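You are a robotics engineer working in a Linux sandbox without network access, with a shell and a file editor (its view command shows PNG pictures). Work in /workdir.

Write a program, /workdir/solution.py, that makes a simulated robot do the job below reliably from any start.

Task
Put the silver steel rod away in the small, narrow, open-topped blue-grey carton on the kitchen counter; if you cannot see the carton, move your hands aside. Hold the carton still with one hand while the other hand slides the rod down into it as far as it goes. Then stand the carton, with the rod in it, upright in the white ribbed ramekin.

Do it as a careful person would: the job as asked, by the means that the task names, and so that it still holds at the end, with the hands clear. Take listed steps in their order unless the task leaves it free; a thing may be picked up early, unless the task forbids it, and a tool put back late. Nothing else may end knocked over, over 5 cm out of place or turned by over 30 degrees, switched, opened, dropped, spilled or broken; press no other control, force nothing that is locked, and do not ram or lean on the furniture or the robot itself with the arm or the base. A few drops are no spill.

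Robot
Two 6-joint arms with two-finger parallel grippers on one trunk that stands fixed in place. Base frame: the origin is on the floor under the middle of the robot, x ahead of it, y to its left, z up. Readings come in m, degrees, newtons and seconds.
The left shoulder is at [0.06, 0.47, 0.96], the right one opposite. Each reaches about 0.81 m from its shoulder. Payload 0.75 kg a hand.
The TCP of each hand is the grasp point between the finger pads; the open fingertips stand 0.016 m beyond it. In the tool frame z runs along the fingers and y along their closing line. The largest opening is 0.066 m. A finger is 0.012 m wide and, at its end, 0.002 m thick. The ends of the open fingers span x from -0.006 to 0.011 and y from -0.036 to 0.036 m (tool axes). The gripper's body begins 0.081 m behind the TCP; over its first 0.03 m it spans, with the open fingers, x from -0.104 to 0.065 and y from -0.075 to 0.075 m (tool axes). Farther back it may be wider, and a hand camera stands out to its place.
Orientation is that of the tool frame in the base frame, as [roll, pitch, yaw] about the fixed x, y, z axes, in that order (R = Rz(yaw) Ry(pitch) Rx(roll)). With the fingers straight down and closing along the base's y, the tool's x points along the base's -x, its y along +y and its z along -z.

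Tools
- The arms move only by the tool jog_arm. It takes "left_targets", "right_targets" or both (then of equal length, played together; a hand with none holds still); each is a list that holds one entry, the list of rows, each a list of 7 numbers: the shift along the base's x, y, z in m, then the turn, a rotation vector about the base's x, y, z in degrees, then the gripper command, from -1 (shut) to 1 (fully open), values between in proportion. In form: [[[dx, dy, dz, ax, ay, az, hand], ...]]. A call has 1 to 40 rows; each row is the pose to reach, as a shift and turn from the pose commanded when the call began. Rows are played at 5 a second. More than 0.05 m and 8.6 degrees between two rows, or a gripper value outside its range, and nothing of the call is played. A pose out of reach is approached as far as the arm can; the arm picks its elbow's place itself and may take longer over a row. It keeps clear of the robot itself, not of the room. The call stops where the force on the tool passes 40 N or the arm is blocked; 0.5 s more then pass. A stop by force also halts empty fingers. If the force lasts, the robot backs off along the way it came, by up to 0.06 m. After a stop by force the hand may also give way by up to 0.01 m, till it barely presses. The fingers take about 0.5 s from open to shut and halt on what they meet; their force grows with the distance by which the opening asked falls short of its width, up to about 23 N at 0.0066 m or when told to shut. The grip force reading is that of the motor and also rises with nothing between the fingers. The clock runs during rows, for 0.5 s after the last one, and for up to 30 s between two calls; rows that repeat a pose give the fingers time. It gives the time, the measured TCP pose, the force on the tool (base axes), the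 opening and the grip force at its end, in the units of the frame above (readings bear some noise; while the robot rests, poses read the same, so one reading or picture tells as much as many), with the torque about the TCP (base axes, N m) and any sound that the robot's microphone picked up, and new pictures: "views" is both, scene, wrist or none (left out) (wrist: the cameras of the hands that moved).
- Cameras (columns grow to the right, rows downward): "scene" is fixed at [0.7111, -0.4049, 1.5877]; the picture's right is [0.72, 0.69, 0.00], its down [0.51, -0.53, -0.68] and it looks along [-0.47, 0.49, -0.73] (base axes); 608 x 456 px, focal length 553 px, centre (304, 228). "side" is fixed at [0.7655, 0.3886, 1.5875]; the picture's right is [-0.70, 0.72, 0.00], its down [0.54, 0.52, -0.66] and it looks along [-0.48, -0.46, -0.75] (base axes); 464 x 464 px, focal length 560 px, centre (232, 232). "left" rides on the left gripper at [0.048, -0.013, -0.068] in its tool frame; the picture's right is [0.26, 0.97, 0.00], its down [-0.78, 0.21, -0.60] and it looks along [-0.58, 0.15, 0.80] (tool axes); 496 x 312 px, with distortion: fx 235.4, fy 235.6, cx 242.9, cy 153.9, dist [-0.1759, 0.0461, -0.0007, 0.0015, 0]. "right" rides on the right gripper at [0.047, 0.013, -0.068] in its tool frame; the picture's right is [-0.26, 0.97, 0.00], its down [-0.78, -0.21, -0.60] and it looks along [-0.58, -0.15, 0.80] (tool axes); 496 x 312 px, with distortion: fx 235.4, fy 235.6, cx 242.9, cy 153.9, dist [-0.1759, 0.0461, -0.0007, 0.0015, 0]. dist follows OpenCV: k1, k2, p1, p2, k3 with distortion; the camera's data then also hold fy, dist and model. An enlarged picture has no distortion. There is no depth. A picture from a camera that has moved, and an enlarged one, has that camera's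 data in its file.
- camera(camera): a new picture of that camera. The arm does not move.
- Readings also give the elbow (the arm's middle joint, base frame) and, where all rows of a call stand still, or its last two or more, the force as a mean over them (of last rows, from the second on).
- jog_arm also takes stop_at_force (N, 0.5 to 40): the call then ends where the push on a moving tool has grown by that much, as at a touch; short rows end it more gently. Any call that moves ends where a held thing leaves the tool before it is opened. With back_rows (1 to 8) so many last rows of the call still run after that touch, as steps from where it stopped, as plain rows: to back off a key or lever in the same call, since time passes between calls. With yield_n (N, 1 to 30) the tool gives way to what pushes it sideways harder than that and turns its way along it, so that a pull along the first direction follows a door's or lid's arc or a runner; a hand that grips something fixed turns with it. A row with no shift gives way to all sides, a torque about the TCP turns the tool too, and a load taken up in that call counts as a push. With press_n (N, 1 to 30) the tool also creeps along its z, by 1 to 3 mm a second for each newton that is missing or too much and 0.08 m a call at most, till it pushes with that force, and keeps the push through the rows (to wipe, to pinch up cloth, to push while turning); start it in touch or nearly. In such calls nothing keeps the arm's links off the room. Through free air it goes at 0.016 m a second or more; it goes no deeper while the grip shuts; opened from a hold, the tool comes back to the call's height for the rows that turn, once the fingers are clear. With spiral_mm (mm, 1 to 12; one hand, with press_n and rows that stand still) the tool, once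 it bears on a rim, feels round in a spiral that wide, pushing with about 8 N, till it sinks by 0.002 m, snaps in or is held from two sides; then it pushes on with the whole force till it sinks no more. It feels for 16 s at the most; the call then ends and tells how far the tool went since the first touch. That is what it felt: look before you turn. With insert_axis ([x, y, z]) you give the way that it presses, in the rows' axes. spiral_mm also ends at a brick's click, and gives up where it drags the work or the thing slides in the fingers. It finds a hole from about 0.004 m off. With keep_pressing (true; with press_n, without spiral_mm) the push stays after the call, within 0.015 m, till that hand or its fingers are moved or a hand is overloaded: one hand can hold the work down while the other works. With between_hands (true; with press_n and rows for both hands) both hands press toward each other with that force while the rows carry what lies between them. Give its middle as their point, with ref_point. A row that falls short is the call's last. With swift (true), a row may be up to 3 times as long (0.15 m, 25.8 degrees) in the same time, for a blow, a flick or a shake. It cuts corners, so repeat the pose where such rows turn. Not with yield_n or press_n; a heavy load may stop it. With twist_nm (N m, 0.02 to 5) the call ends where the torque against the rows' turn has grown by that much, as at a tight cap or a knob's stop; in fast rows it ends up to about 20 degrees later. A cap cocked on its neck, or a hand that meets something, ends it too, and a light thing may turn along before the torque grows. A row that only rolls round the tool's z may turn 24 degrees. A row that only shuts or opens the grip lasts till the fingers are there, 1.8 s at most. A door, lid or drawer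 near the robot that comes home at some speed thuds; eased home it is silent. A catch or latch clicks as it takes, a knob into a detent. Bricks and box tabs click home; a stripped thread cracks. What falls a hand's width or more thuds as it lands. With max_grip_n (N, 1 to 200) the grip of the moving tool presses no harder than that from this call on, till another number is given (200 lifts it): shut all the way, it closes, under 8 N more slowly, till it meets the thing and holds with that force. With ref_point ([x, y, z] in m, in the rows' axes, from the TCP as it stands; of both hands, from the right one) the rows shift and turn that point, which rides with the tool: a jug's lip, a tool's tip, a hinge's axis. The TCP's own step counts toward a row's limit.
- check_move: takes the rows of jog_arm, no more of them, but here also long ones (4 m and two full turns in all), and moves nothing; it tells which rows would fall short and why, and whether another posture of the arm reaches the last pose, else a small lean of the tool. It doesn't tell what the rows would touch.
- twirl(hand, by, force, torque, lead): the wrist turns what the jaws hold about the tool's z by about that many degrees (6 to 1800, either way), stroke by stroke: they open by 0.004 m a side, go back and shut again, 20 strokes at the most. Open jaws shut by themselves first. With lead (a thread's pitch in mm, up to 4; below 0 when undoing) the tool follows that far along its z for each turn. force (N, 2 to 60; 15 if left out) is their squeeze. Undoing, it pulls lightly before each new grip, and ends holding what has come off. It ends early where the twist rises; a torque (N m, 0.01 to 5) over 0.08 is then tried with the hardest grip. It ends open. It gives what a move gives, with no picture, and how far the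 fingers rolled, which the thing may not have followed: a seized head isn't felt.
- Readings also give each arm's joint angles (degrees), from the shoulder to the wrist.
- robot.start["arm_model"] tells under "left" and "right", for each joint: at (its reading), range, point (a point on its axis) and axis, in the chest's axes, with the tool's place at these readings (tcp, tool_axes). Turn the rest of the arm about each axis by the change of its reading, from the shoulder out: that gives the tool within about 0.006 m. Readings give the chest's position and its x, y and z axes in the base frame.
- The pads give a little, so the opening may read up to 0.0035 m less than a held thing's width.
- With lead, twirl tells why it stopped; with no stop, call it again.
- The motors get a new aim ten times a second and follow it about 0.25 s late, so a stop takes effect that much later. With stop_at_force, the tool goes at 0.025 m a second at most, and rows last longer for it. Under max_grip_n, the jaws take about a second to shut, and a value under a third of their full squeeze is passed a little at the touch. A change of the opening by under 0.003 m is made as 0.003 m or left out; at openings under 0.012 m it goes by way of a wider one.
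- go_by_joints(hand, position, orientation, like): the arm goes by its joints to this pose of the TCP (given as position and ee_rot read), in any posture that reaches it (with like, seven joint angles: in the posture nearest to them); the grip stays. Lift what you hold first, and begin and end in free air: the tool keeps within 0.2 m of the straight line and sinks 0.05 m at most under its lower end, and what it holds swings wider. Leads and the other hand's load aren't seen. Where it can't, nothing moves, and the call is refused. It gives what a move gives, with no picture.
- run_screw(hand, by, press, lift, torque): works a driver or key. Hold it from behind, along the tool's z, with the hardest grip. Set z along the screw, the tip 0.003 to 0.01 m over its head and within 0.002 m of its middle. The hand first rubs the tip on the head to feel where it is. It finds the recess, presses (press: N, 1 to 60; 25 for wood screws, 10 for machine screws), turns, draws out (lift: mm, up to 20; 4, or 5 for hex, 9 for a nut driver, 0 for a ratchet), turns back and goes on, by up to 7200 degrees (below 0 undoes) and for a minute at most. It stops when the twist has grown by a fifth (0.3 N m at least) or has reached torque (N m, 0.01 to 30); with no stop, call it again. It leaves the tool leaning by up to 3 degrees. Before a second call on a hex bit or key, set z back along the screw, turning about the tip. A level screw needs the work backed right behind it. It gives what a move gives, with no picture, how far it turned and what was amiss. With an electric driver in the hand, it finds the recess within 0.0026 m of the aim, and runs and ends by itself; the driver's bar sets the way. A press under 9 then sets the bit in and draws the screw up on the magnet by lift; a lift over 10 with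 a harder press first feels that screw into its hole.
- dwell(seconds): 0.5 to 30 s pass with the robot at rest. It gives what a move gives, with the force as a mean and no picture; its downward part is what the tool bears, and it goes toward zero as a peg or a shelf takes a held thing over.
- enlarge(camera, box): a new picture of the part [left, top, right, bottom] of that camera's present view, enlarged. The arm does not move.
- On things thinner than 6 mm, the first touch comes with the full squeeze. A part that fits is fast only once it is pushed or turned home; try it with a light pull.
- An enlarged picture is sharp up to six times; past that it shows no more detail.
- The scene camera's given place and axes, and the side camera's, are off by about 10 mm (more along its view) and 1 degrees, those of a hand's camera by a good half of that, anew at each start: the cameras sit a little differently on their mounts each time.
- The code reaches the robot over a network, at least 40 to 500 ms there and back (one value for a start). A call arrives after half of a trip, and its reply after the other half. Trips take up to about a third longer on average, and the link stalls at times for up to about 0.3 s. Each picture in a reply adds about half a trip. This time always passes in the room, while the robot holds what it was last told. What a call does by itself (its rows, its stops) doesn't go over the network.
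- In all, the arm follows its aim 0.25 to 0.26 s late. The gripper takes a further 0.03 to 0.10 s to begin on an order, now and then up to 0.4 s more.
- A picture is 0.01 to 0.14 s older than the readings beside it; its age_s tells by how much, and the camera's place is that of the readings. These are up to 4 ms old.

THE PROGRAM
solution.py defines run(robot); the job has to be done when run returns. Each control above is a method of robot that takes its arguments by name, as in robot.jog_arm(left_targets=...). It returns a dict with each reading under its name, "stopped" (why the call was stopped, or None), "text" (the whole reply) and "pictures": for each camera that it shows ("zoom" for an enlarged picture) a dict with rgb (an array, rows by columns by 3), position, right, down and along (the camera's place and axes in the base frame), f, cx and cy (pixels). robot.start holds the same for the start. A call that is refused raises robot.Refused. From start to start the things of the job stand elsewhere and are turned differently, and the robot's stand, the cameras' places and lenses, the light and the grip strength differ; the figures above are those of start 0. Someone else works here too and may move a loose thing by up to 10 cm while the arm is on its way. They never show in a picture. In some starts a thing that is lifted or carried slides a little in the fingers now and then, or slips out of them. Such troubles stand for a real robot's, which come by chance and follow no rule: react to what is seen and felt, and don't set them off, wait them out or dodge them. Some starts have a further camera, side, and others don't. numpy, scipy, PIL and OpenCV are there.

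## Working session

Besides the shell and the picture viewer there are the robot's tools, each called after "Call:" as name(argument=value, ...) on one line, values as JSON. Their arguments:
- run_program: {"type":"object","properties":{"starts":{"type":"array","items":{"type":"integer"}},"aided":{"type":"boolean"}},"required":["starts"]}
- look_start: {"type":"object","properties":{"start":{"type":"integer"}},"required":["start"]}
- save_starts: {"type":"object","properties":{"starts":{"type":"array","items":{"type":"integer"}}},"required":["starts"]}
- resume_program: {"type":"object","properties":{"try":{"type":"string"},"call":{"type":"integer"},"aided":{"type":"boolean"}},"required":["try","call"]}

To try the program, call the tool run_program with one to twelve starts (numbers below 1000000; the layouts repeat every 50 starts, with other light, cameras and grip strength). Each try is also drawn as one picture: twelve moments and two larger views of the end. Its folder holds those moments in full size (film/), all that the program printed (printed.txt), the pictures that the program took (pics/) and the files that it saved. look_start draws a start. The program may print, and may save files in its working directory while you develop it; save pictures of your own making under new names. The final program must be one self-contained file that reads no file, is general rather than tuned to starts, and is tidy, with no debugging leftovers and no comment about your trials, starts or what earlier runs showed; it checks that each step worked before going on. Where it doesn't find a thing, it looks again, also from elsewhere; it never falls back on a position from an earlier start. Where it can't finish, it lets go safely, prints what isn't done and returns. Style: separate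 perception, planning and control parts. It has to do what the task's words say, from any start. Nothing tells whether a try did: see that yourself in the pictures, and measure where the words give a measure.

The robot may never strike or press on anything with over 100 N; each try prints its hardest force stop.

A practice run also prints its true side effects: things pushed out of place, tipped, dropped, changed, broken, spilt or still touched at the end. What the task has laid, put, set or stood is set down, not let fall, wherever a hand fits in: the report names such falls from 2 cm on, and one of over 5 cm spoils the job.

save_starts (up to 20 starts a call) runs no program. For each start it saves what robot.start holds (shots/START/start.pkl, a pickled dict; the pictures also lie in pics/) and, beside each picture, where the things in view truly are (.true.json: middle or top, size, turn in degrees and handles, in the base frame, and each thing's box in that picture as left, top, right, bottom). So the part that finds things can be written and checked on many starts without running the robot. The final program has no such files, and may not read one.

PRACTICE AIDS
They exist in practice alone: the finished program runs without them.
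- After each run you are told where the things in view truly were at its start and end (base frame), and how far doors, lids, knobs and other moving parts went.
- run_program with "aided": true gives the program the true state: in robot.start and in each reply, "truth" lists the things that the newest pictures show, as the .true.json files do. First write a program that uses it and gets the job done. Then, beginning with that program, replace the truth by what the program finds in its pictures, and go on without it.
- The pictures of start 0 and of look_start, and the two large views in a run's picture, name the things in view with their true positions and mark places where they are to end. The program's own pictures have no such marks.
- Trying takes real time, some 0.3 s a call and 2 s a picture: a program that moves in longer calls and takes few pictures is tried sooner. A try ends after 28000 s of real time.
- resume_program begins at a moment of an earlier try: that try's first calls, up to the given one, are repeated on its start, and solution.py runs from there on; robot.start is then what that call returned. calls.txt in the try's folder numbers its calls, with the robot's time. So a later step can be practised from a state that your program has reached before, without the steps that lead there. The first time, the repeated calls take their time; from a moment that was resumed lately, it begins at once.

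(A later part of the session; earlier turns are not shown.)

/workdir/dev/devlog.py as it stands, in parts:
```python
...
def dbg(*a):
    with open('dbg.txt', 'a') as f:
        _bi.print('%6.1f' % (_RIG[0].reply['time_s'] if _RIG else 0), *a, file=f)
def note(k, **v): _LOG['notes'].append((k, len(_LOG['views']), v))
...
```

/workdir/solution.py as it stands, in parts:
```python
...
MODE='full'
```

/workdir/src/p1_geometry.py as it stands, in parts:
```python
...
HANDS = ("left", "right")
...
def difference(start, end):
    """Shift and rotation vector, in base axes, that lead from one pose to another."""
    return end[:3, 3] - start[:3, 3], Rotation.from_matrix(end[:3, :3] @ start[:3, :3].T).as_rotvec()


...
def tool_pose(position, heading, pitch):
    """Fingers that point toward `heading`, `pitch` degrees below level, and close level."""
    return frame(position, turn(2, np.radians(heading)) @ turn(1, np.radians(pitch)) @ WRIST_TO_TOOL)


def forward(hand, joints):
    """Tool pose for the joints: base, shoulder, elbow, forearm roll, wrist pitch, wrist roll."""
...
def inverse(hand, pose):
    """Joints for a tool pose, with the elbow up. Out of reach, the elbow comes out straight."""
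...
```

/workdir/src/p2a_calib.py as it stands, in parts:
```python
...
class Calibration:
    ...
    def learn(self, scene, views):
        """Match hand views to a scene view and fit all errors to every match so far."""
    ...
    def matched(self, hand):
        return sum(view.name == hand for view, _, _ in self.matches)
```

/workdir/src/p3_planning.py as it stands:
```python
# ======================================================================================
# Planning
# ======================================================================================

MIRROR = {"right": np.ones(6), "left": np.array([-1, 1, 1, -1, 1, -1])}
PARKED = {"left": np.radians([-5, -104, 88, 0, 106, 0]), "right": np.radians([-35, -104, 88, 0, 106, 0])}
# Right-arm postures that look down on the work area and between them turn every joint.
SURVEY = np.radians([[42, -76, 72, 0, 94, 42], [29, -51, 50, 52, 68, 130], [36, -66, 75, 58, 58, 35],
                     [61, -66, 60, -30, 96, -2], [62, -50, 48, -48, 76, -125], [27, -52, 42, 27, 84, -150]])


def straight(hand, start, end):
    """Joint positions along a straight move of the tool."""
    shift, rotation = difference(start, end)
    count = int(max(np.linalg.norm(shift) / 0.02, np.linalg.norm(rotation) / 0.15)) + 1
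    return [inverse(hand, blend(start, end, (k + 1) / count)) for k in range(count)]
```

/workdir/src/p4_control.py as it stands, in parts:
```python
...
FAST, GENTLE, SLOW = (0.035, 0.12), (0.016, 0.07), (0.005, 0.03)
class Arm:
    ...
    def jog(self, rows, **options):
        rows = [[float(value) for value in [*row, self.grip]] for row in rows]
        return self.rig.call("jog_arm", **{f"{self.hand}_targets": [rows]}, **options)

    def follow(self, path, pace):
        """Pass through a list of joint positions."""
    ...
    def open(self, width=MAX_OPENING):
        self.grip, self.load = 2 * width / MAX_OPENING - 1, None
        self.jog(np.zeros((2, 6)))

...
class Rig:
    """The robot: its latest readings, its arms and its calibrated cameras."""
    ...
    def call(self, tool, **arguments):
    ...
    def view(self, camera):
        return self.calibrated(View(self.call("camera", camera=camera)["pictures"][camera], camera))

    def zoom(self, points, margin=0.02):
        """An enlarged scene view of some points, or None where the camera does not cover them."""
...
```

```bash
cd /workdir; cat dev/vs.py sheet.py tab.py mk.py; python tab.py 2>/dev/null | head -60; cat shots/0/pics/*scene.true.json 2>/dev/null | head -c 2500; ls shots/0 shots/0/pics runs/006_start24
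```

```text
import sys,pickle,cv2,numpy as np
sys.path.insert(0,'/workdir')
from sheet import sheet
L=pickle.load(open(sys.argv[1]+'/log.pkl','rb'))['views']
idx=eval(sys.argv[2]); cols=int(sys.argv[3]) if len(sys.argv)>3 else 4
ims=[cv2.resize(L[i]['rgb'],None,fx=312/L[i]['rgb'].shape[0],fy=312/L[i]['rgb'].shape[0],interpolation=cv2.INTER_AREA) for i in idx if i<len(L)]
cv2.imwrite('/workdir/view/a.png',sheet(ims,cols,labels=['%d %s'%(i,L[i]['name']) for i in idx if i<len(L)])[:,:,::-1]); print(len(L))
import pickle,sys,cv2,numpy as np
def sheet(ims,cols,w=None,labels=None):
    H=max(i.shape[0] for i in ims);W=max(i.shape[1] for i in ims)
    rows=(len(ims)+cols-1)//cols
    o=np.zeros((H*rows,W*cols,3),np.uint8)
    for k,i in enumerate(ims):
        i=np.ascontiguousarray(i).copy()
        if labels: cv2.putText(i,str(labels[k]),(5,20),0,0.7,(255,0,0),2)
        o[k//cols*H:k//cols*H+i.shape[0],k%cols*W:k%cols*W+i.shape[1]]=i
    return o
if __name__=='__main__':
    cam=sys.argv[1];a,b=int(sys.argv[2]),int(sys.argv[3])
    ims=[pickle.load(open(f'shots/{s}/start.pkl','rb'))['pictures'][cam]['rgb'] for s in range(a,b)]
    cv2.imwrite(f'view/sheet_{cam}_{a}.png',sheet(ims,3,labels=list(range(a,b)))[:,:,::-1])
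import pickle,json,glob,os,sys
for s in sorted(int(x) for x in os.listdir('shots')):
    d=pickle.load(open(f'shots/{s}/start.pkl','rb'))
    th={}
    for f in glob.glob(f'shots/{s}/pics/*.true.json'):
        for t in json.load(open(f))['things']:
            th.setdefault(t['name'],t)
    print(s,list(d['pictures']),d['left_position'],d['right_position'],d['chest position'], d['chest axes'][0], d['pictures']['scene']['position'])
    for n,t in th.items():
        print('    ',n,{k:v for k,v in t.items() if k not in('name','box')})
import sys,cv2,numpy as np,os
from sheet import sheet
# usage: mk.py out cols files...
fs=sys.argv[3:]
ims=[cv2.imread(f)[:,:,::-1] for f in fs]
cv2.imwrite(sys.argv[1],sheet(ims,int(sys.argv[2]),labels=[os.path.basename(f)[:-4] for f in fs])[:,:,::-1])
0 ['scene', 'right', 'left', 'side'] [0.3021, 0.1846, 1.1117] [0.2765, -0.0898, 1.1105] [0.0001, 0.0001, 0.9601] [1.0, -0.0002, 0.0] [ 0.7111 -0.4049  1.5877]
     eyelet setter {'centre': [0.44, 0.25, 0.895], 'size': [0.011, 0.011, 0.12], 'yaw': -90.0, 'tilt': 90, 'foot_top_z': [0.89, 0.901]}
     open eyelet setter carton {'centre': [0.49, 0.061, 0.925], 'size': [0.032, 0.022, 0.07], 'yaw': -141.0, 'tilt': 0, 'foot_top_z': [0.89, 0.96]}
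     eyelet setters carton {'top': [0.49, 0.061, 0.894], 'size': [0.026, 0.016], 'yaw': -141.0}
     ramekin {'centre': [0.422, -0.155, 0.913], 'size': [0.09, 0.088, 0.046], 'yaw': 138.0, 'tilt': 0, 'foot_top_z': [0.89, 0.936]}
1 ['scene', 'right', 'left', 'side'] [0.314, 0.1652, 1.1112] [0.2818, -0.0695, 1.11] [-0.0001, 0.0003, 0.9602] [1.0, 0.0, 0.0] [0.7968 0.5033 1.5561]
     eyelet setter {'centre': [0.44, 0.2, 0.895], 'size': [0.011, 0.011, 0.12], 'yaw': -90.0, 'tilt': 90, 'foot_top_z': [0.89, 0.901]}
     open eyelet setter carton {'centre': [0.602, 0.039, 0.925], 'size': [0.032, 0.022, 0.07], 'yaw': 93.0, 'tilt': 0, 'foot_top_z': [0.89, 0.96]}
     eyelet setters carton {'top': [0.602, 0.039, 0.894], 'size': [0.026, 0.016], 'yaw': 93.0}
     ramekin {'centre': [0.626, -0.144, 0.913], 'size': [0.09, 0.088, 0.046], 'yaw': -113.0, 'tilt': 0, 'foot_top_z': [0.89, 0.936]}
2 ['scene', 'right', 'left', 'side'] [0.3051, 0.1808, 1.1115] [0.2778, -0.0835, 1.1108] [0.0001, 0.0, 0.9601] [1.0, -0.0002, 0.0] [0.694  0.4009 1.6194]
     eyelet setter {'centre': [0.34, 0.2, 0.895], 'size': [0.011, 0.011, 0.12], 'yaw': -90.0, 'tilt': 90, 'foot_top_z': [0.89, 0.901]}
     open eyelet setter carton {'centre': [0.574, 0.147, 0.925], 'size': [0.032, 0.022, 0.07], 'yaw': 125.0, 'tilt': 0, 'foot_top_z': [0.89, 0.96]}
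     eyelet setters carton {'top': [0.574, 0.147, 0.894], 'size': [0.026, 0.016], 'yaw': 125.0}
     ramekin {'centre': [0.402, -0.231, 0.913], 'size': [0.09, 0.088, 0.046], 'yaw': 13.0, 'tilt': 0, 'foot_top_z': [0.89, 0.936]}
3 ['scene', 'right', 'left', 'side'] [0.386, 0.3348, 1.1118] [0.2851, -0.0552, 1.1104] [-0.0002, -0.0, 0.9599] [1.0, 0.0, 0.0] [ 0.5295 -0.4156  1.7361]
     eyelet setter {'centre': [0.39, 0.2, 0.895], 'size': [0.011, 0.011, 0.12], 'yaw': -90.0, 'tilt': 90, 'foot_top_z': [0.89, 0.901]}
     open eyelet setter carton {'centre': [0.508, 0.239, 0.925], 'size': [0.032, 0.022, 0.07], 'yaw': -48.0, 'tilt': 0, 'foot_top_z': [0.89, 0.96]}
     eyelet setters carton {'top': [0.508, 0.239, 0.894], 'size': [0.026, 0.016], 'yaw': -48.0}
     ramekin {'centre': [0.525, -0.182, 0.913], 'size': [0.09, 0.088, 0.046], 'yaw': 42.0, 'tilt': 0, 'foot_top_z': [0.89, 0.936]}
4 ['scene', 'right', 'left', 'side'] [0.3008, 0.1877, 1.1118] [0.2813, -0.0716, 1.1102] [0.0, 0.0001, 0.96] [1.0, 0.0, 0.0] [ 0.7747 -0.3168  1.6817]
     eyelet setter {'centre': [0.39, 0.25, 0.895], 'size': [0.011, 0.011, 0.12], 'yaw': -90.0, 'tilt': 90, 'foot_top_z': [0.89, 0.901]}
     open eyelet setter carton {'centre': [0.455, 0.079, 0.925], 'size': [0.032, 0.022, 0.07], 'yaw': 51.0, 'tilt': 0, 'foot_top_z': [0.89, 0.96]}
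     eyelet setters carton {'top': [0.455, 0.079, 0.894], 'size': [0.026, 0.016], 'yaw': 51.0}
     ramekin {'centre': [0.504, -0.238, 0.913], 'size': [0.09, 0.088, 0.046], 'yaw': 94.0, 'tilt': 0, 'foot_top_z': [0.89, 0.936]}
5 ['scene', 'right', 'left', 'side'] [0.3292, 0.2591, 1.1121] [0.3007, -0.4699, 1.1581] [-0.0001, -0.0, 0.9601] [1.0, 0.0, 0.0] [ 0.467  -0.7308  1.6573]
     eyelet setter {'centre': [0.39, 0.25, 0.895], 'size': [0.011, 0.011, 0.12], 'yaw': -90.0, 'tilt': 90, 'foot_top_z': [0.89, 0.901]}
     open eyelet setter carton {'centre': [0.49, 0.258, 0.925], 'size': [0.032, 0.022, 0.07], 'yaw': -25.0, 'tilt': 0, 'foot_top_z': [0.89, 0.96]}
     eyelet setters carton {'top': [0.49, 0.258, 0.894], 'size': [0.026, 0.016], 'yaw': -25.0}
     ramekin {'centre': [0.452, -0.161, 0.913], 'size': [0.09, 0.088, 0.046], 'yaw': -126.0, 'tilt': 0, 'foot_top_z': [0.89, 0.936]}
     tea towel {'centre': [0.568, -0.7, 0.893], 'corners': [[0.685, -0.862, 0.891], [0.686, -0.534, 0.891], [0.458, -0.536, 0.892], [0.454, -0.867, 0.891]], 'top_z': 0.906, 'own_corners': [[0.454, -0.867, 0.891], [0.459, -0.865, 0.893], [0.458, -0.858, 0.894], [0.458, -0.854, 0.896]], 'lies_open': 0.27}
6 ['scene', 'right', 'left', 'side'] [0.2865, 0.2089, 1.1119] [0.2847, -0.0574, 1.1104] [0.0001, -0.0, 0.9601] [1.0, 0.0, 0.0] [0.5153 0.5282 1.6181]
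     eyelet setter {'centre': [0.39, 0.25, 0.895], 'size': [0.011, 0.011, 0.12], 'yaw': -90.0, 'tilt': 90, 'foot_top_z': [0.89, 0.901]}
     open eyelet setter carton {'centre': [0.624, 0.135, 0.925], 'size': [0.032, 0.022, 0.07], 'yaw': 93.0, 'tilt': 0, 'foot_top_z': [0.89, 0.96]}
     eyelet setters carton {'top': [0.624, 0.135, 0.894], 'size': [0.026, 0.016], 'yaw': 93.0}
     ramekin {'centre': [0.495, -0.17, 0.913], 'size': [0.09, 0.088, 0.046], 'yaw': -144.0, 'tilt': 0, 'foot_top_z': [0.89, 0.936]}
7 ['scene', 'right', 'left', 'side'] [0.3032, 0.1841, 1.1119] [0.2834, -0.0622, 1.1106] [-0.0001, -0.0001, 0.9599] [1.0, 0.0, 0.0] [ 0.6383 -0.4998  1.5625]
     eyelet setter {'centre': [0.39, 0.25, 0.895], 'size': [0.011, 0.011, 0.12], 'yaw': -90.0, 'tilt': 90, 'foot_top_z': [0.89, 0.901]}
     open eyelet setter carton {'centre': [0.575, 0.121, 0.925], 'size': [0.032, 0.022, 0.07], 'yaw': -73.0, 'tilt': 0, 'foot_top_z': [0.89, 0.96]}
     eyelet setters carton {'top': [0.575, 0.121, 0.894], 'size': [0.026, 0.016], 'yaw': -73.0}
     ramekin {'centre': [0.562, -0.094, 0.913], 'size': [0.09, 0.088, 0.046], 'yaw': -58.0, 'tilt': 0, 'foot_top_z': [0.89, 0.936]}
8 ['scene', 'right', 'left', 'side'] [0.2839, 0.2124, 1.1332] [0.3002, -0.4699, 1.1586] [0.0001, 0.0001, 0.96] [1.0, 0.0, 0.0] [ 0.6235 -0.7917  1.5152]
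     eyelet setter {'centre': [0.34, 0.2, 0.895], 'size': [0.011, 0.011, 0.12], 'yaw': -90.0, 'tilt': 90, 'foot_top_z': [0.89, 0.901]}
     open eyelet setter carton {'centre': [0.496, 0.213, 0.925], 'size': [0.032, 0.022, 0.07], 'yaw': 136.0, 'tilt': 0, 'foot_top_z': [0.89, 0.96]}
     eyelet setters carton {'top': [0.496, 0.213, 0.894], 'size': [0.026, 0.016], 'yaw': 136.0}
     ramekin {'centre': [0.34, -0.21, 0.913], 'size': [0.09, 0.088, 0.046], 'yaw': 2.0, 'tilt': 0, 'foot_top_z': [0.89, 0.936]}
     glue bottle {'centre': [0.65, -0.4, 0.977], 'size': [0.066, 0.042, 0.175], 'yaw': -90.0, 'tilt': 0, 'foot_top_z': [0.89, 1.065]}
     tea towel {'centre': [0.518, -0.75, 0.893], 'corners': [[0.635, -0.912, 0.891], [0.636, -0.584, 0.891], [0.408, -0.586, 0.892], [0.404, -0.917, 0.891]], 'top_z': 0.906, 'own_corners': [[0.404, -0.917, 0.891], [0.409, -0.915, 0.893], [0.408, -0.908, 0.894], [0.408, -0.904, 0.896]], 'lies_open': 0.27}
9 ['scene', 'right', 'left', 'side'] [0.2874, 0.2077, 1.1331] [0.2847, -0.0555, 1.1096] [0.0001, 0.0, 0.9601] [1.0, -0.0002, 0.0] [ 0.7582 -0.3746  1.5289]
     eyelet setter {'centre': [0.39, 0.25, 0.895], 'size': [0.011, 0.011, 0.12], 'yaw': -90.0, 'tilt': 90, 'foot_top_z': [0.89, 0.901]}
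     open eyelet setter carton {'centre': [0.557, 0.118, 0.925], 'size': [0.032, 0.022, 0.07], 'yaw': -46.0, 'tilt': 0, 'foot_top_z': [0.89, 0.96]}
     eyelet setters carton {'top': [0.557, 0.118, 0.894], 'size': [0.026, 0.016], 'yaw': -46.0}
     ramekin {'centre': [0.536, -0.056, 0.913], 'size': [0.09, 0.088, 0.046], 'yaw': -84.0, 'tilt': 0, 'foot_top_z': [0.89, 0.936]}
10 ['scene', 'right', 'left', 'side'] [0.2676, 0.1135, 1.1107] [0.268, -0.1107, 1.1112] [0.0001, -0.0, 0.9601] [1.0, -0.0002, 0.0] [0.75   0.2956 1.6302]
     eyelet setter {'centre': [0.39, 0.15, 0.895], 'size': [0.011, 0.011, 0.12], 'yaw': -90.0, 'tilt': 90, 'foot_top_z': [0.89, 0.901]}
     open eyelet setter carton {'centre': [0.602, 0.044, 0.925], 'size': [0.032, 0.022, 0.07], 'yaw': 22.0, 'tilt': 0, 'foot_top_z': [0.89, 0.96]}
     eyelet setters carton {'top': [0.602, 0.044, 0.894], 'size': [0.026, 0.016], 'yaw': 22.0}
     ramekin {'centre': [0.363, -0.177, 0.913], 'size': [0.09, 0.088, 0.046], 'yaw': 90.0, 'tilt': 0, 'foot_top_z': [0.89, 0.936]}
11 ['scene', 'right', 'left', 'side'] [0.3083, 0.1749, 1.1118] [0.275, -0.092, 1.1109] [-0.0002, 0.0001, 0.9601] [1.0, -0.0002, 0.0] [0.4618 0.578  1.6656]
     eyelet setter {'centre': [0.34, 0.25, 0.895], 'size': [0.011, 0.011, 0.12], 'yaw': -90.0, 'tilt': 90, 'foot_top_z': [0.89, 0.901]}
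{"time_s": 0.0, "things": [{"name": "eyelet setter", "centre": [0.44, 0.25, 0.895], "size": [0.011, 0.011, 0.12], "yaw": -90.0, "tilt": 90, "foot_top_z": [0.89, 0.901], "box": [426, 199, 488, 238]}, {"name": "open eyelet setter carton", "centre": [0.49, 0.061, 0.925], "size": [0.032, 0.022, 0.07], "yaw": -141.0, "tilt": 0, "foot_top_z": [0.89, 0.96], "box": [402, 266, 432, 308]}, {"name": "eyelet setters carton", "top": [0.49, 0.061, 0.894], "size": [0.026, 0.016], "yaw": -141.0}, {"name": "ramekin", "centre": [0.422, -0.155, 0.913], "size": [0.09, 0.088, 0.046], "yaw": 138.0, "tilt": 0, "foot_top_z": [0.89, 0.936], "box": [245, 320, 313, 394]}]}runs/006_start24:
calls.txt
dbg.txt
film
film.png
log.pkl
pics
printed.txt
solution.py

shots/0:
pics
start.pkl

shots/0/pics:
000_left.json
000_left.png
000_left.true.json
000_right.json
000_right.png
000_right.true.json
000_scene.json
000_scene.png
000_scene.true.json
000_side.json
000_side.png
000_side.true.json
```

```bash
cd /workdir; python dev/vs.py runs/006_start24 "[0,1,2,3,7,8,13,14,15]" 3
```

```text
47
```

View /workdir/view/a.png

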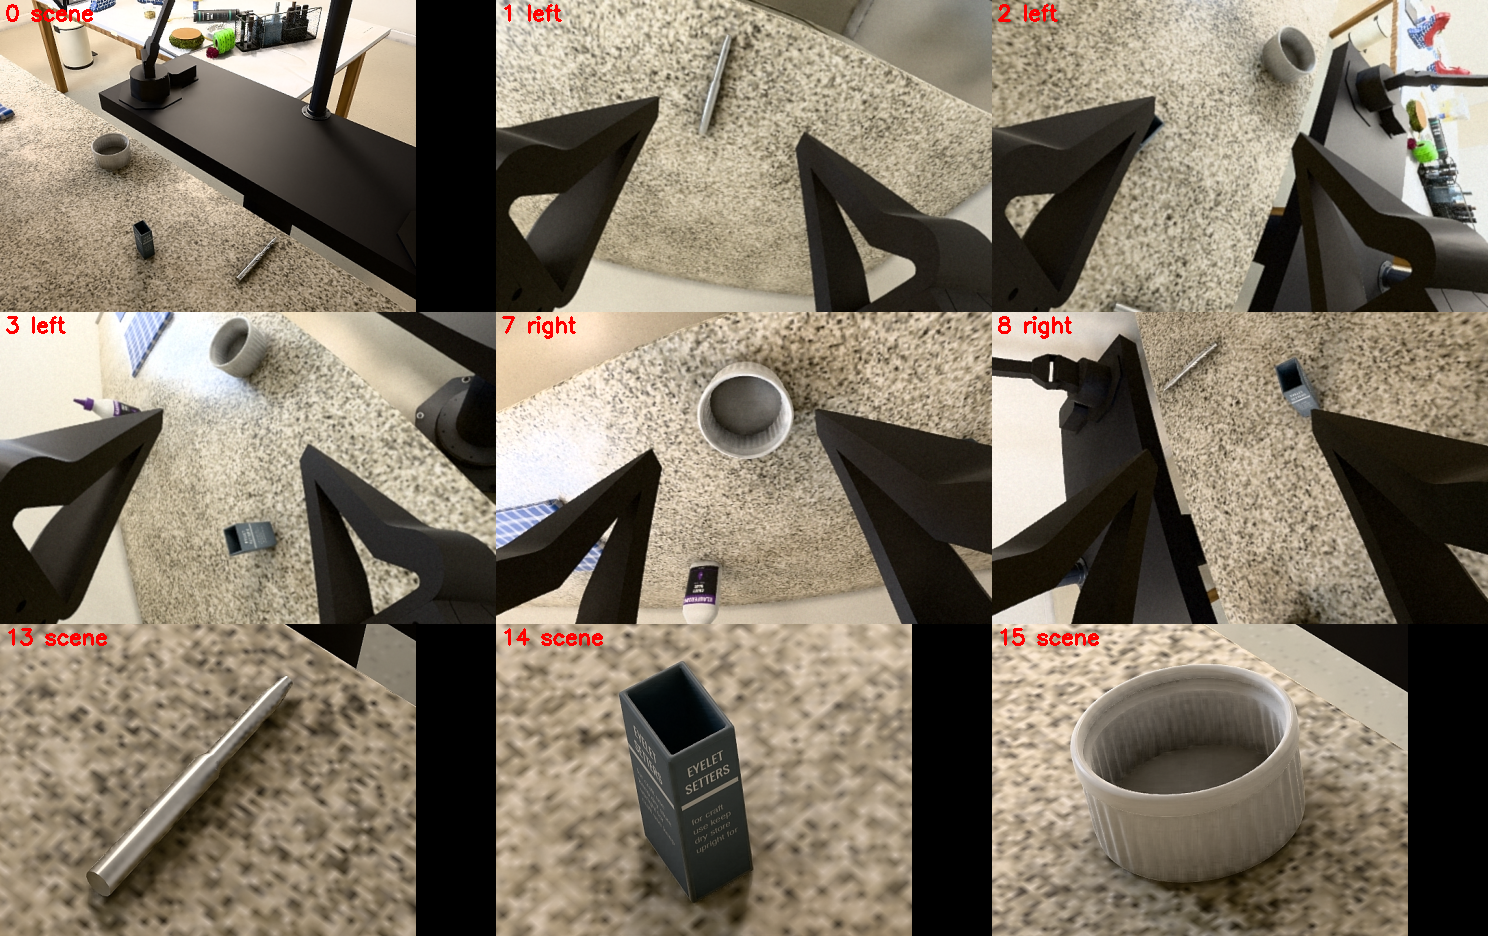

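```bash
cd /workdir; cat > dev/task_b.py <<'EOF'


def run(robot):
    rig = Rig(robot); L, R = rig.arms['left'], rig.arms['right']
    for a in (L, R): a.follow([PARKED[a.hand]], FAST)
    scene = rig.view('scene'); views = []
    for a in (L, R):
        for q in SURVEY * MIRROR[a.hand]:
            a.follow([q], FAST); views.append(rig.view(a.hand))
        a.follow([SURVEY[0] * MIRROR[a.hand], PARKED[a.hand]], FAST)
    rig.calibration.learn(scene, views)
    print([rig.calibration.matched(h) for h in HANDS])
    tr = {t['name']: t for t in robot.start['truth']}
    tr.update({t['name']: t for t in scene.truth})
    try:
        rod = np.array(tr['eyelet setter']['centre']); c = np.array(tr['open eyelet setter carton']['centre'])
        ram = np.array(tr['ramekin']['centre'])
        rig.zoom(rod + np.array([[-.06, 0, 0], [.06, 0, 0]])); rig.zoom(c + np.array([[0, 0, -.035], [0, 0, .035]])); rig.zoom(ram + np.array([[-.045, -.045, 0], [.045, .045, 0], [-.045, .045, 0], [.045, -.045, 0]]))
    except KeyError as e: print('missing', e)
    if MODE == 'survey': return
    rng = np.random.default_rng(1)
    for a, T in ((L, tool_pose([0.45, 0.05, 1.10], -100, 0)), (R, tool_pose([0.45, 0.0, 1.06], 85, 25))):
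        a.follow([SURVEY[0] * MIRROR[a.hand], inverse(a.hand, T)], FAST)
        q0 = a.read_joints; c = np.zeros(6); rec = [(c.copy(), np.zeros(6))]
        for k in range(30):
            new = np.radians(rng.uniform(-1, 1, 6) * [0.6, 1.8, 1.1, 0.9, 1.1, 0.9])
            s, r = difference(forward(a.hand, q0 + c), forward(a.hand, q0 + new))
            n = 1 if k % 2 else 4
            a.jog([[*(s * (i + 1) / n), *(np.degrees(r) * (i + 1) / n)] for i in range(n)]); c = new
            rec.append((c.copy(), a.read_joints - q0))
        note('walk', hand=a.hand, rec=np.degrees(rec), q0=q0)
        a.follow([SURVEY[0] * MIRROR[a.hand], PARKED[a.hand]], FAST)
EOF
cat src/p1_geometry.py src/p2a_calib.py src/p3_planning.py src/p4_control.py dev/task_b.py dev/devlog.py > solution.py; echo "
MODE='walk'" >> solution.py
```

```text
(no output)
```

Call:
run_program(starts=[0,1,2,3,5,8], aided=true)

```text
start 0: the program ran to its end; ended at 206 s after 102 calls; force stops 0; side effects: none; picture: runs/007_start0/film.png
truly, at the start (base frame, m): eyelet setter middle [0.44, 0.25, 0.895], turned -90.0 degrees; open eyelet setter carton middle [0.49, 0.061, 0.925], turned -141.0 degrees; eyelet setters carton top [0.49, 0.061, 0.894], turned -141.0 degrees; ramekin middle [0.422, -0.155, 0.913], turned 138.0 degrees
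truly, at the end (base frame, m): eyelet setter middle [0.44, 0.25, 0.895], turned -90.0 degrees; open eyelet setter carton middle [0.49, 0.061, 0.925], turned -141.0 degrees; eyelet setters carton top [0.49, 0.061, 0.894], turned -141.0 degrees; ramekin middle [0.422, -0.155, 0.913], turned 138.0 degrees
[6, 6]

start 1: the program ran to its end; ended at 213 s after 102 calls; force stops 0; side effects: none; picture: runs/007_start1/film.png
truly, at the start (base frame, m): eyelet setter middle [0.44, 0.2, 0.895], turned -90.0 degrees; open eyelet setter carton middle [0.602, 0.039, 0.925], turned 93.0 degrees; eyelet setters carton top [0.602, 0.039, 0.894], turned 93.0 degrees; ramekin middle [0.626, -0.144, 0.913], turned -113.0 degrees
truly, at the end (base frame, m): eyelet setter middle [0.44, 0.2, 0.895], turned -90.0 degrees; open eyelet setter carton middle [0.602, 0.039, 0.925], turned 93.0 degrees; eyelet setters carton top [0.602, 0.039, 0.894], turned 93.0 degrees; ramekin middle [0.626, -0.144, 0.913], turned -113.0 degrees
[6, 6]

start 2: the program ran to its end; ended at 224 s after 102 calls; force stops 0; side effects: none; picture: runs/007_start2/film.png
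truly, at the start (base frame, m): eyelet setter middle [0.34, 0.2, 0.895], turned -90.0 degrees; open eyelet setter carton middle [0.574, 0.147, 0.925], turned 125.0 degrees; eyelet setters carton top [0.574, 0.147, 0.894], turned 125.0 degrees; ramekin middle [0.402, -0.231, 0.913], turned 13.0 degrees
truly, at the end (base frame, m): eyelet setter middle [0.34, 0.2, 0.895], turned -90.0 degrees; open eyelet setter carton middle [0.574, 0.147, 0.925], turned 125.0 degrees; eyelet setters carton top [0.574, 0.147, 0.894], turned 125.0 degrees; ramekin middle [0.402, -0.231, 0.913], turned 13.0 degrees; tea towel middle [0.518, -0.75, 0.893], its own corners [[0.404, -0.917, 0.891], [0.409, -0.915, 0.893], [0.408, -0.909, 0.894], [0.408, -0.904, 0.896]], 27% lying open
[6, 6]

start 3: the program ran to its end; ended at 206 s after 102 calls; force stops 0; side effects: none; picture: runs/007_start3/film.png
truly, at the start (base frame, m): eyelet setter middle [0.39, 0.2, 0.895], turned -90.0 degrees; open eyelet setter carton middle [0.508, 0.239, 0.925], turned -48.0 degrees; eyelet setters carton top [0.508, 0.239, 0.894], turned -48.0 degrees; ramekin middle [0.525, -0.182, 0.913], turned 42.0 degrees
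truly, at the end (base frame, m): eyelet setter middle [0.39, 0.2, 0.895], turned -90.0 degrees; open eyelet setter carton middle [0.508, 0.239, 0.925], turned -48.0 degrees; eyelet setters carton top [0.508, 0.239, 0.894], turned -48.0 degrees; ramekin middle [0.525, -0.182, 0.913], turned 42.0 degrees; tea towel middle [0.568, -0.75, 0.893], its own corners [[0.454, -0.917, 0.891], [0.459, -0.915, 0.893], [0.458, -0.908, 0.894], [0.458, -0.904, 0.896]], 27% lying open
[6, 6]

start 5: the program ran to its end; ended at 197 s after 102 calls; force stops 0; side effects: none; picture: runs/007_start5/film.png
truly, at the start (base frame, m): eyelet setter middle [0.39, 0.25, 0.895], turned -90.0 degrees; open eyelet setter carton middle [0.49, 0.258, 0.925], turned -25.0 degrees; eyelet setters carton top [0.49, 0.258, 0.894], turned -25.0 degrees; ramekin middle [0.452, -0.161, 0.913], turned -126.0 degrees; tea towel middle [0.568, -0.7, 0.893], its own corners [[0.454, -0.867, 0.891], [0.459, -0.865, 0.893], [0.458, -0.858, 0.894], [0.458, -0.854, 0.896]], 27% lying open
truly, at the end (base frame, m): eyelet setter middle [0.39, 0.25, 0.895], turned -90.0 degrees; open eyelet setter carton middle [0.49, 0.258, 0.925], turned -25.0 degrees; eyelet setters carton top [0.49, 0.258, 0.894], turned -25.0 degrees; ramekin middle [0.452, -0.161, 0.913], turned -126.0 degrees; tea towel middle [0.568, -0.7, 0.893], its own corners [[0.454, -0.867, 0.891], [0.459, -0.865, 0.893], [0.458, -0.858, 0.894], [0.458, -0.854, 0.896]], 27% lying open
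[6, 6]

start 8: the program ran to its end; ended at 207 s after 102 calls; force stops 0; side effects: none; picture: runs/007_start8/film.png
truly, at the start (base frame, m): eyelet setter middle [0.34, 0.2, 0.895], turned -90.0 degrees; open eyelet setter carton middle [0.496, 0.213, 0.925], turned 136.0 degrees; eyelet setters carton top [0.496, 0.213, 0.894], turned 136.0 degrees; ramekin middle [0.34, -0.21, 0.913], turned 2.0 degrees; glue bottle middle [0.65, -0.4, 0.977], turned -90.0 degrees; tea towel middle [0.518, -0.75, 0.893], its own corners [[0.404, -0.917, 0.891], [0.409, -0.915, 0.893], [0.408, -0.908, 0.894], [0.408, -0.904, 0.896]], 27% lying open
truly, at the end (base frame, m): eyelet setter middle [0.34, 0.2, 0.895], turned -90.0 degrees; open eyelet setter carton middle [0.496, 0.213, 0.925], turned 136.0 degrees; eyelet setters carton top [0.496, 0.213, 0.894], turned 136.0 degrees; ramekin middle [0.34, -0.21, 0.913], turned 2.0 degrees; tea towel middle [0.518, -0.75, 0.893], its own corners [[0.404, -0.917, 0.891], [0.409, -0.915, 0.893], [0.408, -0.908, 0.894], [0.408, -0.904, 0.896]], 27% lying open
[6, 6]
```

```bash
cd /workdir; cat > dev/t8.py <<'EOF'
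import pickle,numpy as np,glob,cv2
np.set_printoptions(suppress=True,precision=2,linewidth=200)
from scipy.optimize import least_squares
W=220
img=np.full((W*4,W*6,3),255,np.uint8)
for si,s in enumerate((0,1,2,3,5,8)):
    L=pickle.load(open(f'runs/007_start{s}/log.pkl','rb'))
    for hi,(k,n,v) in enumerate(L['notes']):
        rec=v['rec']; c=rec[:,0]; q=rec[:,1]
        out=[];res=[]
        for j in range(6):
            def sim(p):
                d,b=p; x=0; o=[]
                for ci in c[1:,j]:
                    x=np.clip(x,ci+b-d,ci+b+d); o.append(x)
                return np.array(o)
            def step(p):
                d,b=p
                return np.clip(q[:-1,j],c[1:,j]+b-d,c[1:,j]+b+d)
            best=min((least_squares(lambda p:step(p)-q[1:,j],[d0,b0]) for d0 in(.2,.6) for b0 in (-.5,0,.5)),key=lambda r:r.cost)
            out.append(best.x[0]); res.append(np.std(best.fun))
            if si<2:
                for t in range(1,len(c)):
                    X=(c[t,j]-q[t-1,j]); Y=q[t,j]-q[t-1,j]
                    cv2.circle(img,(int(j*W+W/2+X*35),int((si*2+hi)*W+W/2-Y*35)),3,(255,0,0) if t%2 else (0,0,255),-1)
                cv2.rectangle(img,(j*W,(si*2+hi)*W),(j*W+W,(si*2+hi)*W+W),(0,0,0))
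        print(s,v['hand'],'d',np.array(out),'res',np.array(res))
cv2.imwrite('view/a.png',img)
EOF
python dev/t8.py
```

```text
0 left d [0.17 1.2  0.57 0.24 0.23 0.2 ] res [0.08 0.1  0.2  0.17 0.14 0.22]
0 right d [0.19 1.17 0.33 0.18 0.27 0.13] res [0.08 0.08 0.21 0.18 0.21 0.25]
1 left d [0.2  1.24 0.59 0.21 0.21 0.17] res [0.06 0.12 0.2  0.14 0.14 0.24]
1 right d [0.11 1.24 0.54 0.19 0.27 0.08] res [0.09 0.1  0.17 0.18 0.16 0.25]
2 left d [0.17 1.28 0.39 0.24 0.2  0.09] res [0.05 0.07 0.12 0.15 0.13 0.18]
2 right d [0.14 1.27 0.4  0.2  0.27 0.06] res [0.05 0.07 0.17 0.24 0.14 0.29]
3 left d [0.16 1.12 0.36 0.26 0.24 0.22] res [0.08 0.12 0.21 0.15 0.14 0.18]
3 right d [0.15 1.27 0.3  0.14 0.3  0.04] res [0.08 0.09 0.22 0.22 0.2  0.23]
5 left d [0.18 1.29 0.38 0.2  0.31 0.12] res [0.03 0.08 0.14 0.15 0.16 0.2 ]
5 right d [0.18 1.18 0.39 0.18 0.26 0.18] res [0.04 0.07 0.14 0.23 0.17 0.22]
8 left d [0.18 1.31 0.5  0.16 0.25 0.15] res [0.05 0.08 0.13 0.11 0.16 0.16]
8 right d [0.18 1.33 0.31 0.05 0.24 0.01] res [0.07 0.08 0.19 0.22 0.16 0.19]
```

View /workdir/view/a.png

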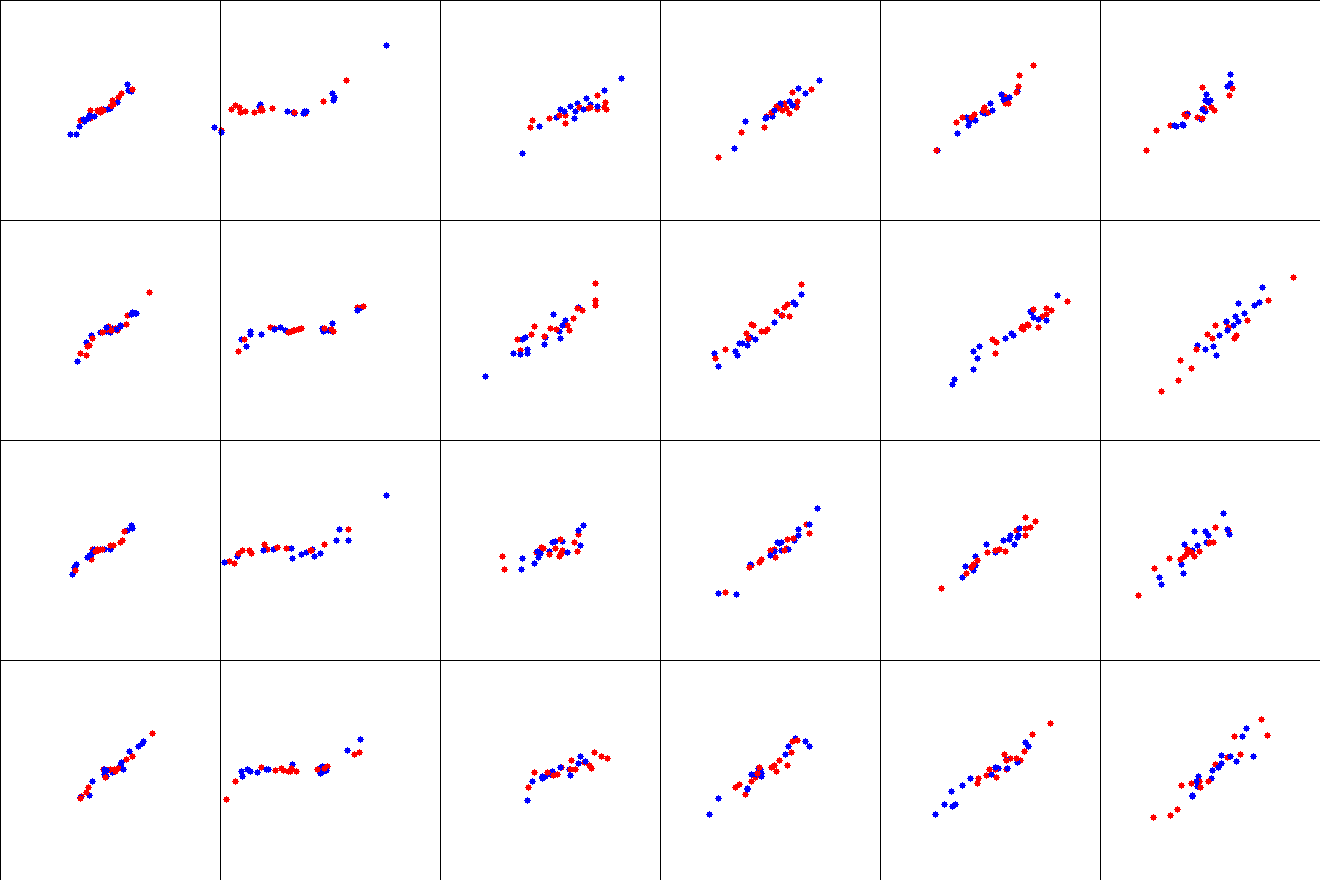

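```bash
cd /workdir; cat > dev/lib.py <<'EOF'
import pickle,numpy as np,glob,cv2,sys,os,time
np.set_printoptions(suppress=True,precision=3,linewidth=200)
def load_src(*names):
    g={'__name__':'sol'}
    import types
    m=types.ModuleType('sol'); sys.modules['sol']=m
    exec(compile(''.join(open('/workdir/src/'+n).read() for n in names),'sol','exec'),m.__dict__)
    return m
EOF
cat > dev/t9.py <<'EOF'
import sys; sys.path.insert(0,'dev')
from lib import *
S=load_src('p1_geometry.py','p2a_calib.py')
for r in ('006_start24','007_start0'):
    L=pickle.load(open(f'runs/{r}/log.pkl','rb'))
    D=[]
    for v in L['views'][13:] if r[2]=='6' else []:
        if v['joints'] is None: continue
        h=v['name']; e=L['errors'][{'left':6,'right':18}[h]:][:6]
        a=S.forward(h,v['joints']+e); b=v['tools'][h]
        s,ro=S.difference(a,b); D.append([*s*1000,*np.degrees(ro)])
        print(h,np.array(D[-1]))
EOF
python dev/t9.py; head -c 1500 runs/007_start0/calls.txt; grep -n "joint" -r runs/003_start0/printed.txt | head
```

```text
right [-0.485 -0.24   0.601  0.099  0.053 -0.001]
right [-0.302 -0.353  0.366  0.153  0.049 -0.143]
right [-0.484 -0.192  0.588  0.026  0.067 -0.058]
left [ 0.416  0.136 -0.245  0.055  0.047 -0.098]
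left [ 0.352 -0.485 -0.301  0.028 -0.039 -0.016]
left [ 0.264 -0.025 -0.077 -0.01  -0.025 -0.06 ]
left [-0.236  0.053 -1.132  0.093  0.089  0.012]
left [ 0.781  0.165 -0.759 -0.044  0.139  0.025]
right [-0.594  0.163  0.293  0.077  0.041 -0.036]
left [ 0.478  0.269 -0.518 -0.086  0.115  0.037]
right [-0.758 -0.114  0.612  0.071  0.054 -0.024]
right [-0.546  0.096  0.372  0.047  0.038 -0.116]
right [-0.32   0.174  0.524  0.034  0.082 -0.028]
right [-0.413  0.099  0.51   0.116  0.048 -0.119]
right [-0.726  0.022  0.199  0.089  0.038 -0.023]
left [ 0.556  0.448 -0.432 -0.102  0.113 -0.032]
right [-0.511 -0.06   0.545  0.086  0.054 -0.03 ]
right [-0.448 -0.203 -0.683 -0.007  0.158 -0.046]
right [-0.369 -0.225  0.275  0.109  0.018 -0.069]
right [-0.624 -0.124  0.439  0.046  0.047 -0.028]
right [-0.749 -0.019  1.013  0.069 -0.097 -0.098]
right [-0.683 -0.379  0.476  0.082  0.045 -0.049]
right [-0.648  0.068  0.335  0.058  0.042  0.024]
right [-0.524  0.132  0.475  0.085  0.029 -0.102]
right [-0.502  0.264  0.156  0.084  0.03  -0.054]
1 3.0 s jog_arm
2 7.8 s jog_arm
3 7.9 s camera
4 11.0 s jog_arm
5 11.2 s camera
6 16.6 s jog_arm
7 16.7 s camera
8 21.5 s jog_arm
9 21.7 s camera
10 27.0 s jog_arm
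11 27.2 s camera
12 32.8 s jog_arm
13 33.0 s camera
14 36.8 s jog_arm
15 37.0 s camera
16 42.6 s jog_arm
17 47.9 s jog_arm
18 51.9 s jog_arm
19 52.1 s camera
20 57.7 s jog_arm
21 57.9 s camera
22 62.8 s jog_arm
23 63.0 s camera
24 68.1 s jog_arm
25 68.3 s camera
26 73.9 s jog_arm
27 74.1 s camera
28 77.9 s jog_arm
29 78.1 s camera
30 84.0 s jog_arm
31 89.9 s jog_arm
32 94.6 s enlarge
33 94.9 s enlarge
34 95.2 s enlarge
35 100.0 s jog_arm
36 104.5 s jog_arm
37 106.0 s jog_arm
38 106.9 s jog_arm
39 108.4 s jog_arm
40 109.3 s jog_arm
41 110.8 s jog_arm
42 111.7 s jog_arm
43 113.2 s jog_arm
44 114.1 s jog_arm
45 115.6 s jog_arm
46 116.5 s jog_arm
47 118.0 s jog_arm
48 118.8 s jog_arm
49 120.3 s jog_arm
50 121.2 s jog_arm
51 123.0 s jog_arm
52 123.9 s jog_arm
53 125.4 s jog_arm
54 126.3 s jog_arm
55 127.8 s jog_arm
56 128.7 s jog_arm
57 130.2 s jog_arm
58 131.1 s jog_arm
59 132.6 s jog_arm
60 133.5 s jog_arm
61 135.0 s jog_arm
62 135.9 s jog_arm
63 137.4 s jog_arm
64 138.4 s jog_arm
65 139.9 s jog_arm
66 140.8 s jog_arm
67 145.6 s jog_arm
68 150.3 s jog_arm
69 155.0 s jog_arm
70 159.7 s jog_arm
71 161.2 s jog_arm
72 162.1 s jog_arm
73 163.7 s jog_arm
74 164.6 s jog_arm
75 166.1 s jog_arm
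76 167.1 s jog_arm
77 168.8 s jog_arm
78 169.7 s jog_arm
79 171.2 s jog_arm
80 172.1 s jog_arm
81 173.6 s jog_arm
82 174.5 s jog_arm
814:left_joint angles: [49.7, 4.2, 0.0, 74.9, 0.0, 101.4, 49.6]
22:right_joint angles: [46.7, 2.4, 0.0, 78.4, 0.1, 101.0, 46.6]
24:right joints allow a turn about the tool's z of: [120.0, -220.0]
41:left_joint angles: [49.7, 4.2, 0.0, 74.9, 0.0, 101.4, 49.6]
50:right_joint angles: [55.2, 39.7, 0.0, 75.4, -85.9, 14.7, 92.5]
52:right joints allow a turn about the tool's z of: [80.0, -270.0]
```

```bash
cd /workdir; cat > dev/t10.py <<'EOF'
import sys; sys.path.insert(0,'dev')
from lib import *
for hi in (0,1):
  R=[pickle.load(open(f'runs/007_start{s}/log.pkl','rb'))['notes'][hi][2]['rec'] for s in (0,1,2,3,5,8)]
  print('hand',hi)
  for j in range(6):
    A=[];b=[]
    for k,rec in enumerate(R):
        c=rec[:,0];q=rec[:,1]
        for t in range(2,len(c)):
            A.append(np.r_[c[t],c[t-1,j],q[t-1,j],np.eye(6)[k]]); b.append(q[t,j])
    A=np.array(A);b=np.array(b);x=np.linalg.lstsq(A,b,rcond=None)[0]
    print(j,x[:8].round(2),np.std(A@x-b).round(3))
  # repeatability across starts
  Q=np.array([r[:,1]-r[:,1].mean(0) for r in R]); print('across-start std',(Q-Q.mean(0)).std((0,1)))
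  print(np.c_[R[0][:12,0,4],Q[:,:12,4].T])
  print(np.c_[R[0][:12,0,5],Q[:,:12,5].T])
EOF
python dev/t10.py
```

```text
hand 0
0 [ 0.73  0.01  0.03  0.03  0.   -0.    0.04  0.31] 0.083
1 [-0.06  0.17 -0.05 -0.06  0.01  0.01  0.06  0.66] 0.145
2 [-0.04  0.05  0.47 -0.02  0.02 -0.    0.13  0.47] 0.166
3 [-0.05 -0.02  0.02  0.71 -0.06 -0.01  0.08  0.18] 0.144
4 [ 0.08 -0.03  0.02  0.02  0.65  0.04  0.17  0.09] 0.145
5 [ 0.12  0.07  0.03  0.12  0.02  0.77 -0.01  0.26] 0.173
across-start std [0.067 0.118 0.171 0.12  0.121 0.164]
[[ 0.    -0.057  0.185  0.143  0.048  0.21   0.233]
 [-0.414 -0.355 -0.268 -0.304 -0.184 -0.324 -0.181]
 [ 0.558  0.64   0.156  0.418  0.456  0.437 -0.012]
 [-0.805 -0.51  -0.619 -0.498 -0.493 -0.312 -0.457]
 [-0.033 -0.137 -0.071 -0.115 -0.463 -0.327 -0.105]
 [-0.747 -0.339 -0.585 -0.262 -0.421 -0.384 -0.311]
 [ 0.249 -0.155  0.342 -0.142 -0.078  0.017  0.043]
 [ 0.311  0.12   0.271  0.301  0.313  0.183  0.282]
 [ 0.024  0.201  0.202  0.241  0.23   0.183  0.407]
 [-0.678 -0.474 -0.278 -0.44  -0.311 -0.32  -0.301]
 [ 0.828  0.799  0.543  0.759  0.379  0.217  0.428]
 [ 0.738  0.7    0.811  0.883  0.489  0.588  0.662]]
[[ 0.    -0.431 -0.56  -0.324 -0.151 -0.186 -0.181]
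 [-0.138 -0.478 -0.043 -0.106 -0.068 -0.061 -0.259]
 [ 0.069 -0.487 -0.225 -0.214 -0.295  0.001 -0.097]
 [-0.174 -0.218 -0.237 -0.251 -0.209  0.05  -0.292]
 [ 0.865  0.39   0.315  0.375  0.387  0.5    0.526]
 [ 0.846  0.673  0.489  0.769  0.601  1.097  0.702]
 [ 0.751  0.457  0.434  0.792  0.419  0.87   0.524]
 [ 0.635  0.177  0.56   0.579  0.295  0.775  0.634]
 [ 0.455  0.207  0.43   0.626  0.152  0.301  0.477]
 [ 0.544  0.636  0.97   0.556  0.547  0.599  0.502]
 [-0.051  0.182  0.437 -0.103  0.067 -0.098 -0.112]
 [-0.393 -0.25  -0.548 -0.926 -0.4   -0.432 -0.527]]
hand 1
0 [ 0.77  0.02  0.01  0.07  0.03  0.05 -0.13  0.37] 0.09
1 [-0.06  0.18  0.01  0.1  -0.09  0.03  0.06  0.69] 0.161
2 [ 0.02  0.01  0.56 -0.03  0.13  0.    0.13  0.33] 0.192
3 [ 0.04  0.02  0.03  0.78  0.02 -0.02  0.17  0.07] 0.198
4 [ 0.08 -0.02 -0.03  0.06  0.72  0.02  0.08  0.26] 0.163
5 [-0.01 -0.04  0.    0.09 -0.04  0.89  0.11  0.04] 0.233
across-start std [0.073 0.11  0.168 0.178 0.137 0.218]
[[ 0.     0.896  0.245  0.275  0.338  0.279  0.476]
 [-1.063 -0.658 -0.798 -0.362 -0.482 -0.504 -0.63 ]
 [ 0.673  0.169  0.526  0.619  0.693  0.587  0.527]
 [-0.282 -0.079  0.295  0.244 -0.024  0.193  0.16 ]
 [ 0.642  0.363  0.617  0.637  0.398  0.461  0.312]
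 [ 0.622  0.893  0.663  0.667  0.763  0.56   0.627]
 [ 0.064  0.619  0.285  0.409  0.661  0.181  0.33 ]
 [-0.751 -0.512 -0.156 -0.252  0.05  -0.315 -0.544]
 [-0.492 -0.402 -0.323 -0.359 -0.277 -0.3   -0.463]
 [-0.108  0.105 -0.013 -0.137  0.225  0.104 -0.073]
 [ 0.965  0.663  1.015  0.931  0.815  0.628  0.957]
 [-0.527  0.184  0.019 -0.189 -0.076 -0.144  0.046]]
[[ 0.     0.618  0.287  0.495  0.02   0.142  0.918]
 [-0.354  0.162 -0.186 -0.022 -0.115 -0.326 -0.09 ]
 [ 0.235 -0.087  0.758  0.163  0.017  0.093  0.188]
 [-0.041  0.055 -0.011 -0.021 -0.221 -0.309  0.427]
 [ 0.189 -0.103  0.337  0.257  0.531  0.028  0.318]
 [-0.448 -0.254 -0.394 -0.007 -0.845 -0.092  0.147]
 [ 0.201  0.018  0.062  0.712  0.322 -0.207  0.207]
 [ 0.814  0.802  1.235  1.073  1.206  0.773  1.149]
 [-0.659 -0.072 -0.129  0.027 -0.541  0.268 -0.462]
 [ 0.823  1.133  0.254  0.583  1.099  1.337  1.159]
 [-0.859 -0.621 -0.199 -0.161 -0.279 -0.435 -0.797]
 [-0.424 -0.366 -0.221 -0.398 -0.361 -0.424 -0.364]]
```

```bash
cd /workdir; cat > dev/task_c.py <<'EOF'


def run(robot):
    rig = Rig(robot); L, R = rig.arms['left'], rig.arms['right']
    for a in (L, R): a.follow([PARKED[a.hand]], FAST)
    rng = np.random.default_rng(1)
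    for a, T in ((R, tool_pose([0.45, 0.0, 1.06], 85, 25)),):
        a.follow([SURVEY[0] * MIRROR[a.hand], inverse(a.hand, T)], FAST)
        q0 = a.read_joints; c = np.zeros(6); j0 = np.array(rig.reply['right_joint angles']); p0 = a.pose
        def show(tag):
            s, r = difference(p0, a.pose)
            dbg(tag, np.degrees(a.read_joints - q0).round(2), (np.array(rig.reply['right_joint angles']) - j0).round(1)[[0,1,3,4,5,6]], (s*1000).round(1), np.degrees(r).round(2))
        for k in range(14):
            new = np.radians(rng.uniform(-1, 1, 6) * [0.6, 1.8, 1.1, 0.9, 1.1, 0.9]) if k < 9 else c
            s, r = difference(forward(a.hand, q0 + c), forward(a.hand, q0 + new))
            n = 1 if k % 2 else 4
            a.jog([[*(s * (i + 1) / n), *(np.degrees(r) * (i + 1) / n)] for i in range(n)]); c = new
            dbg('cmd  ', np.degrees(c).round(2)); show('jog  ')
            rig.call('dwell', seconds=0.5); show('dwell')
            rig.call('dwell', seconds=2); show('dwell')
EOF
cat src/p1_geometry.py src/p2a_calib.py src/p3_planning.py src/p4_control.py dev/task_c.py dev/devlog.py > solution.py
```

```text
(no output)
```

Call:
run_program(starts=[0])

```text
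start 0: the program ran to its end; ended at 89 s after 46 calls; force stops 0; side effects: none; picture: runs/008_start0/film.png
truly, at the start (base frame, m): eyelet setter middle [0.44, 0.25, 0.895], turned -90.0 degrees; open eyelet setter carton middle [0.49, 0.061, 0.925], turned -141.0 degrees; eyelet setters carton top [0.49, 0.061, 0.894], turned -141.0 degrees; ramekin middle [0.422, -0.155, 0.913], turned 138.0 degrees
truly, at the end (base frame, m): eyelet setter middle [0.44, 0.25, 0.895], turned -90.0 degrees; open eyelet setter carton middle [0.49, 0.061, 0.925], turned -141.0 degrees; eyelet setters carton top [0.49, 0.061, 0.894], turned -141.0 degrees; ramekin middle [0.422, -0.155, 0.913], turned 138.0 degrees
```

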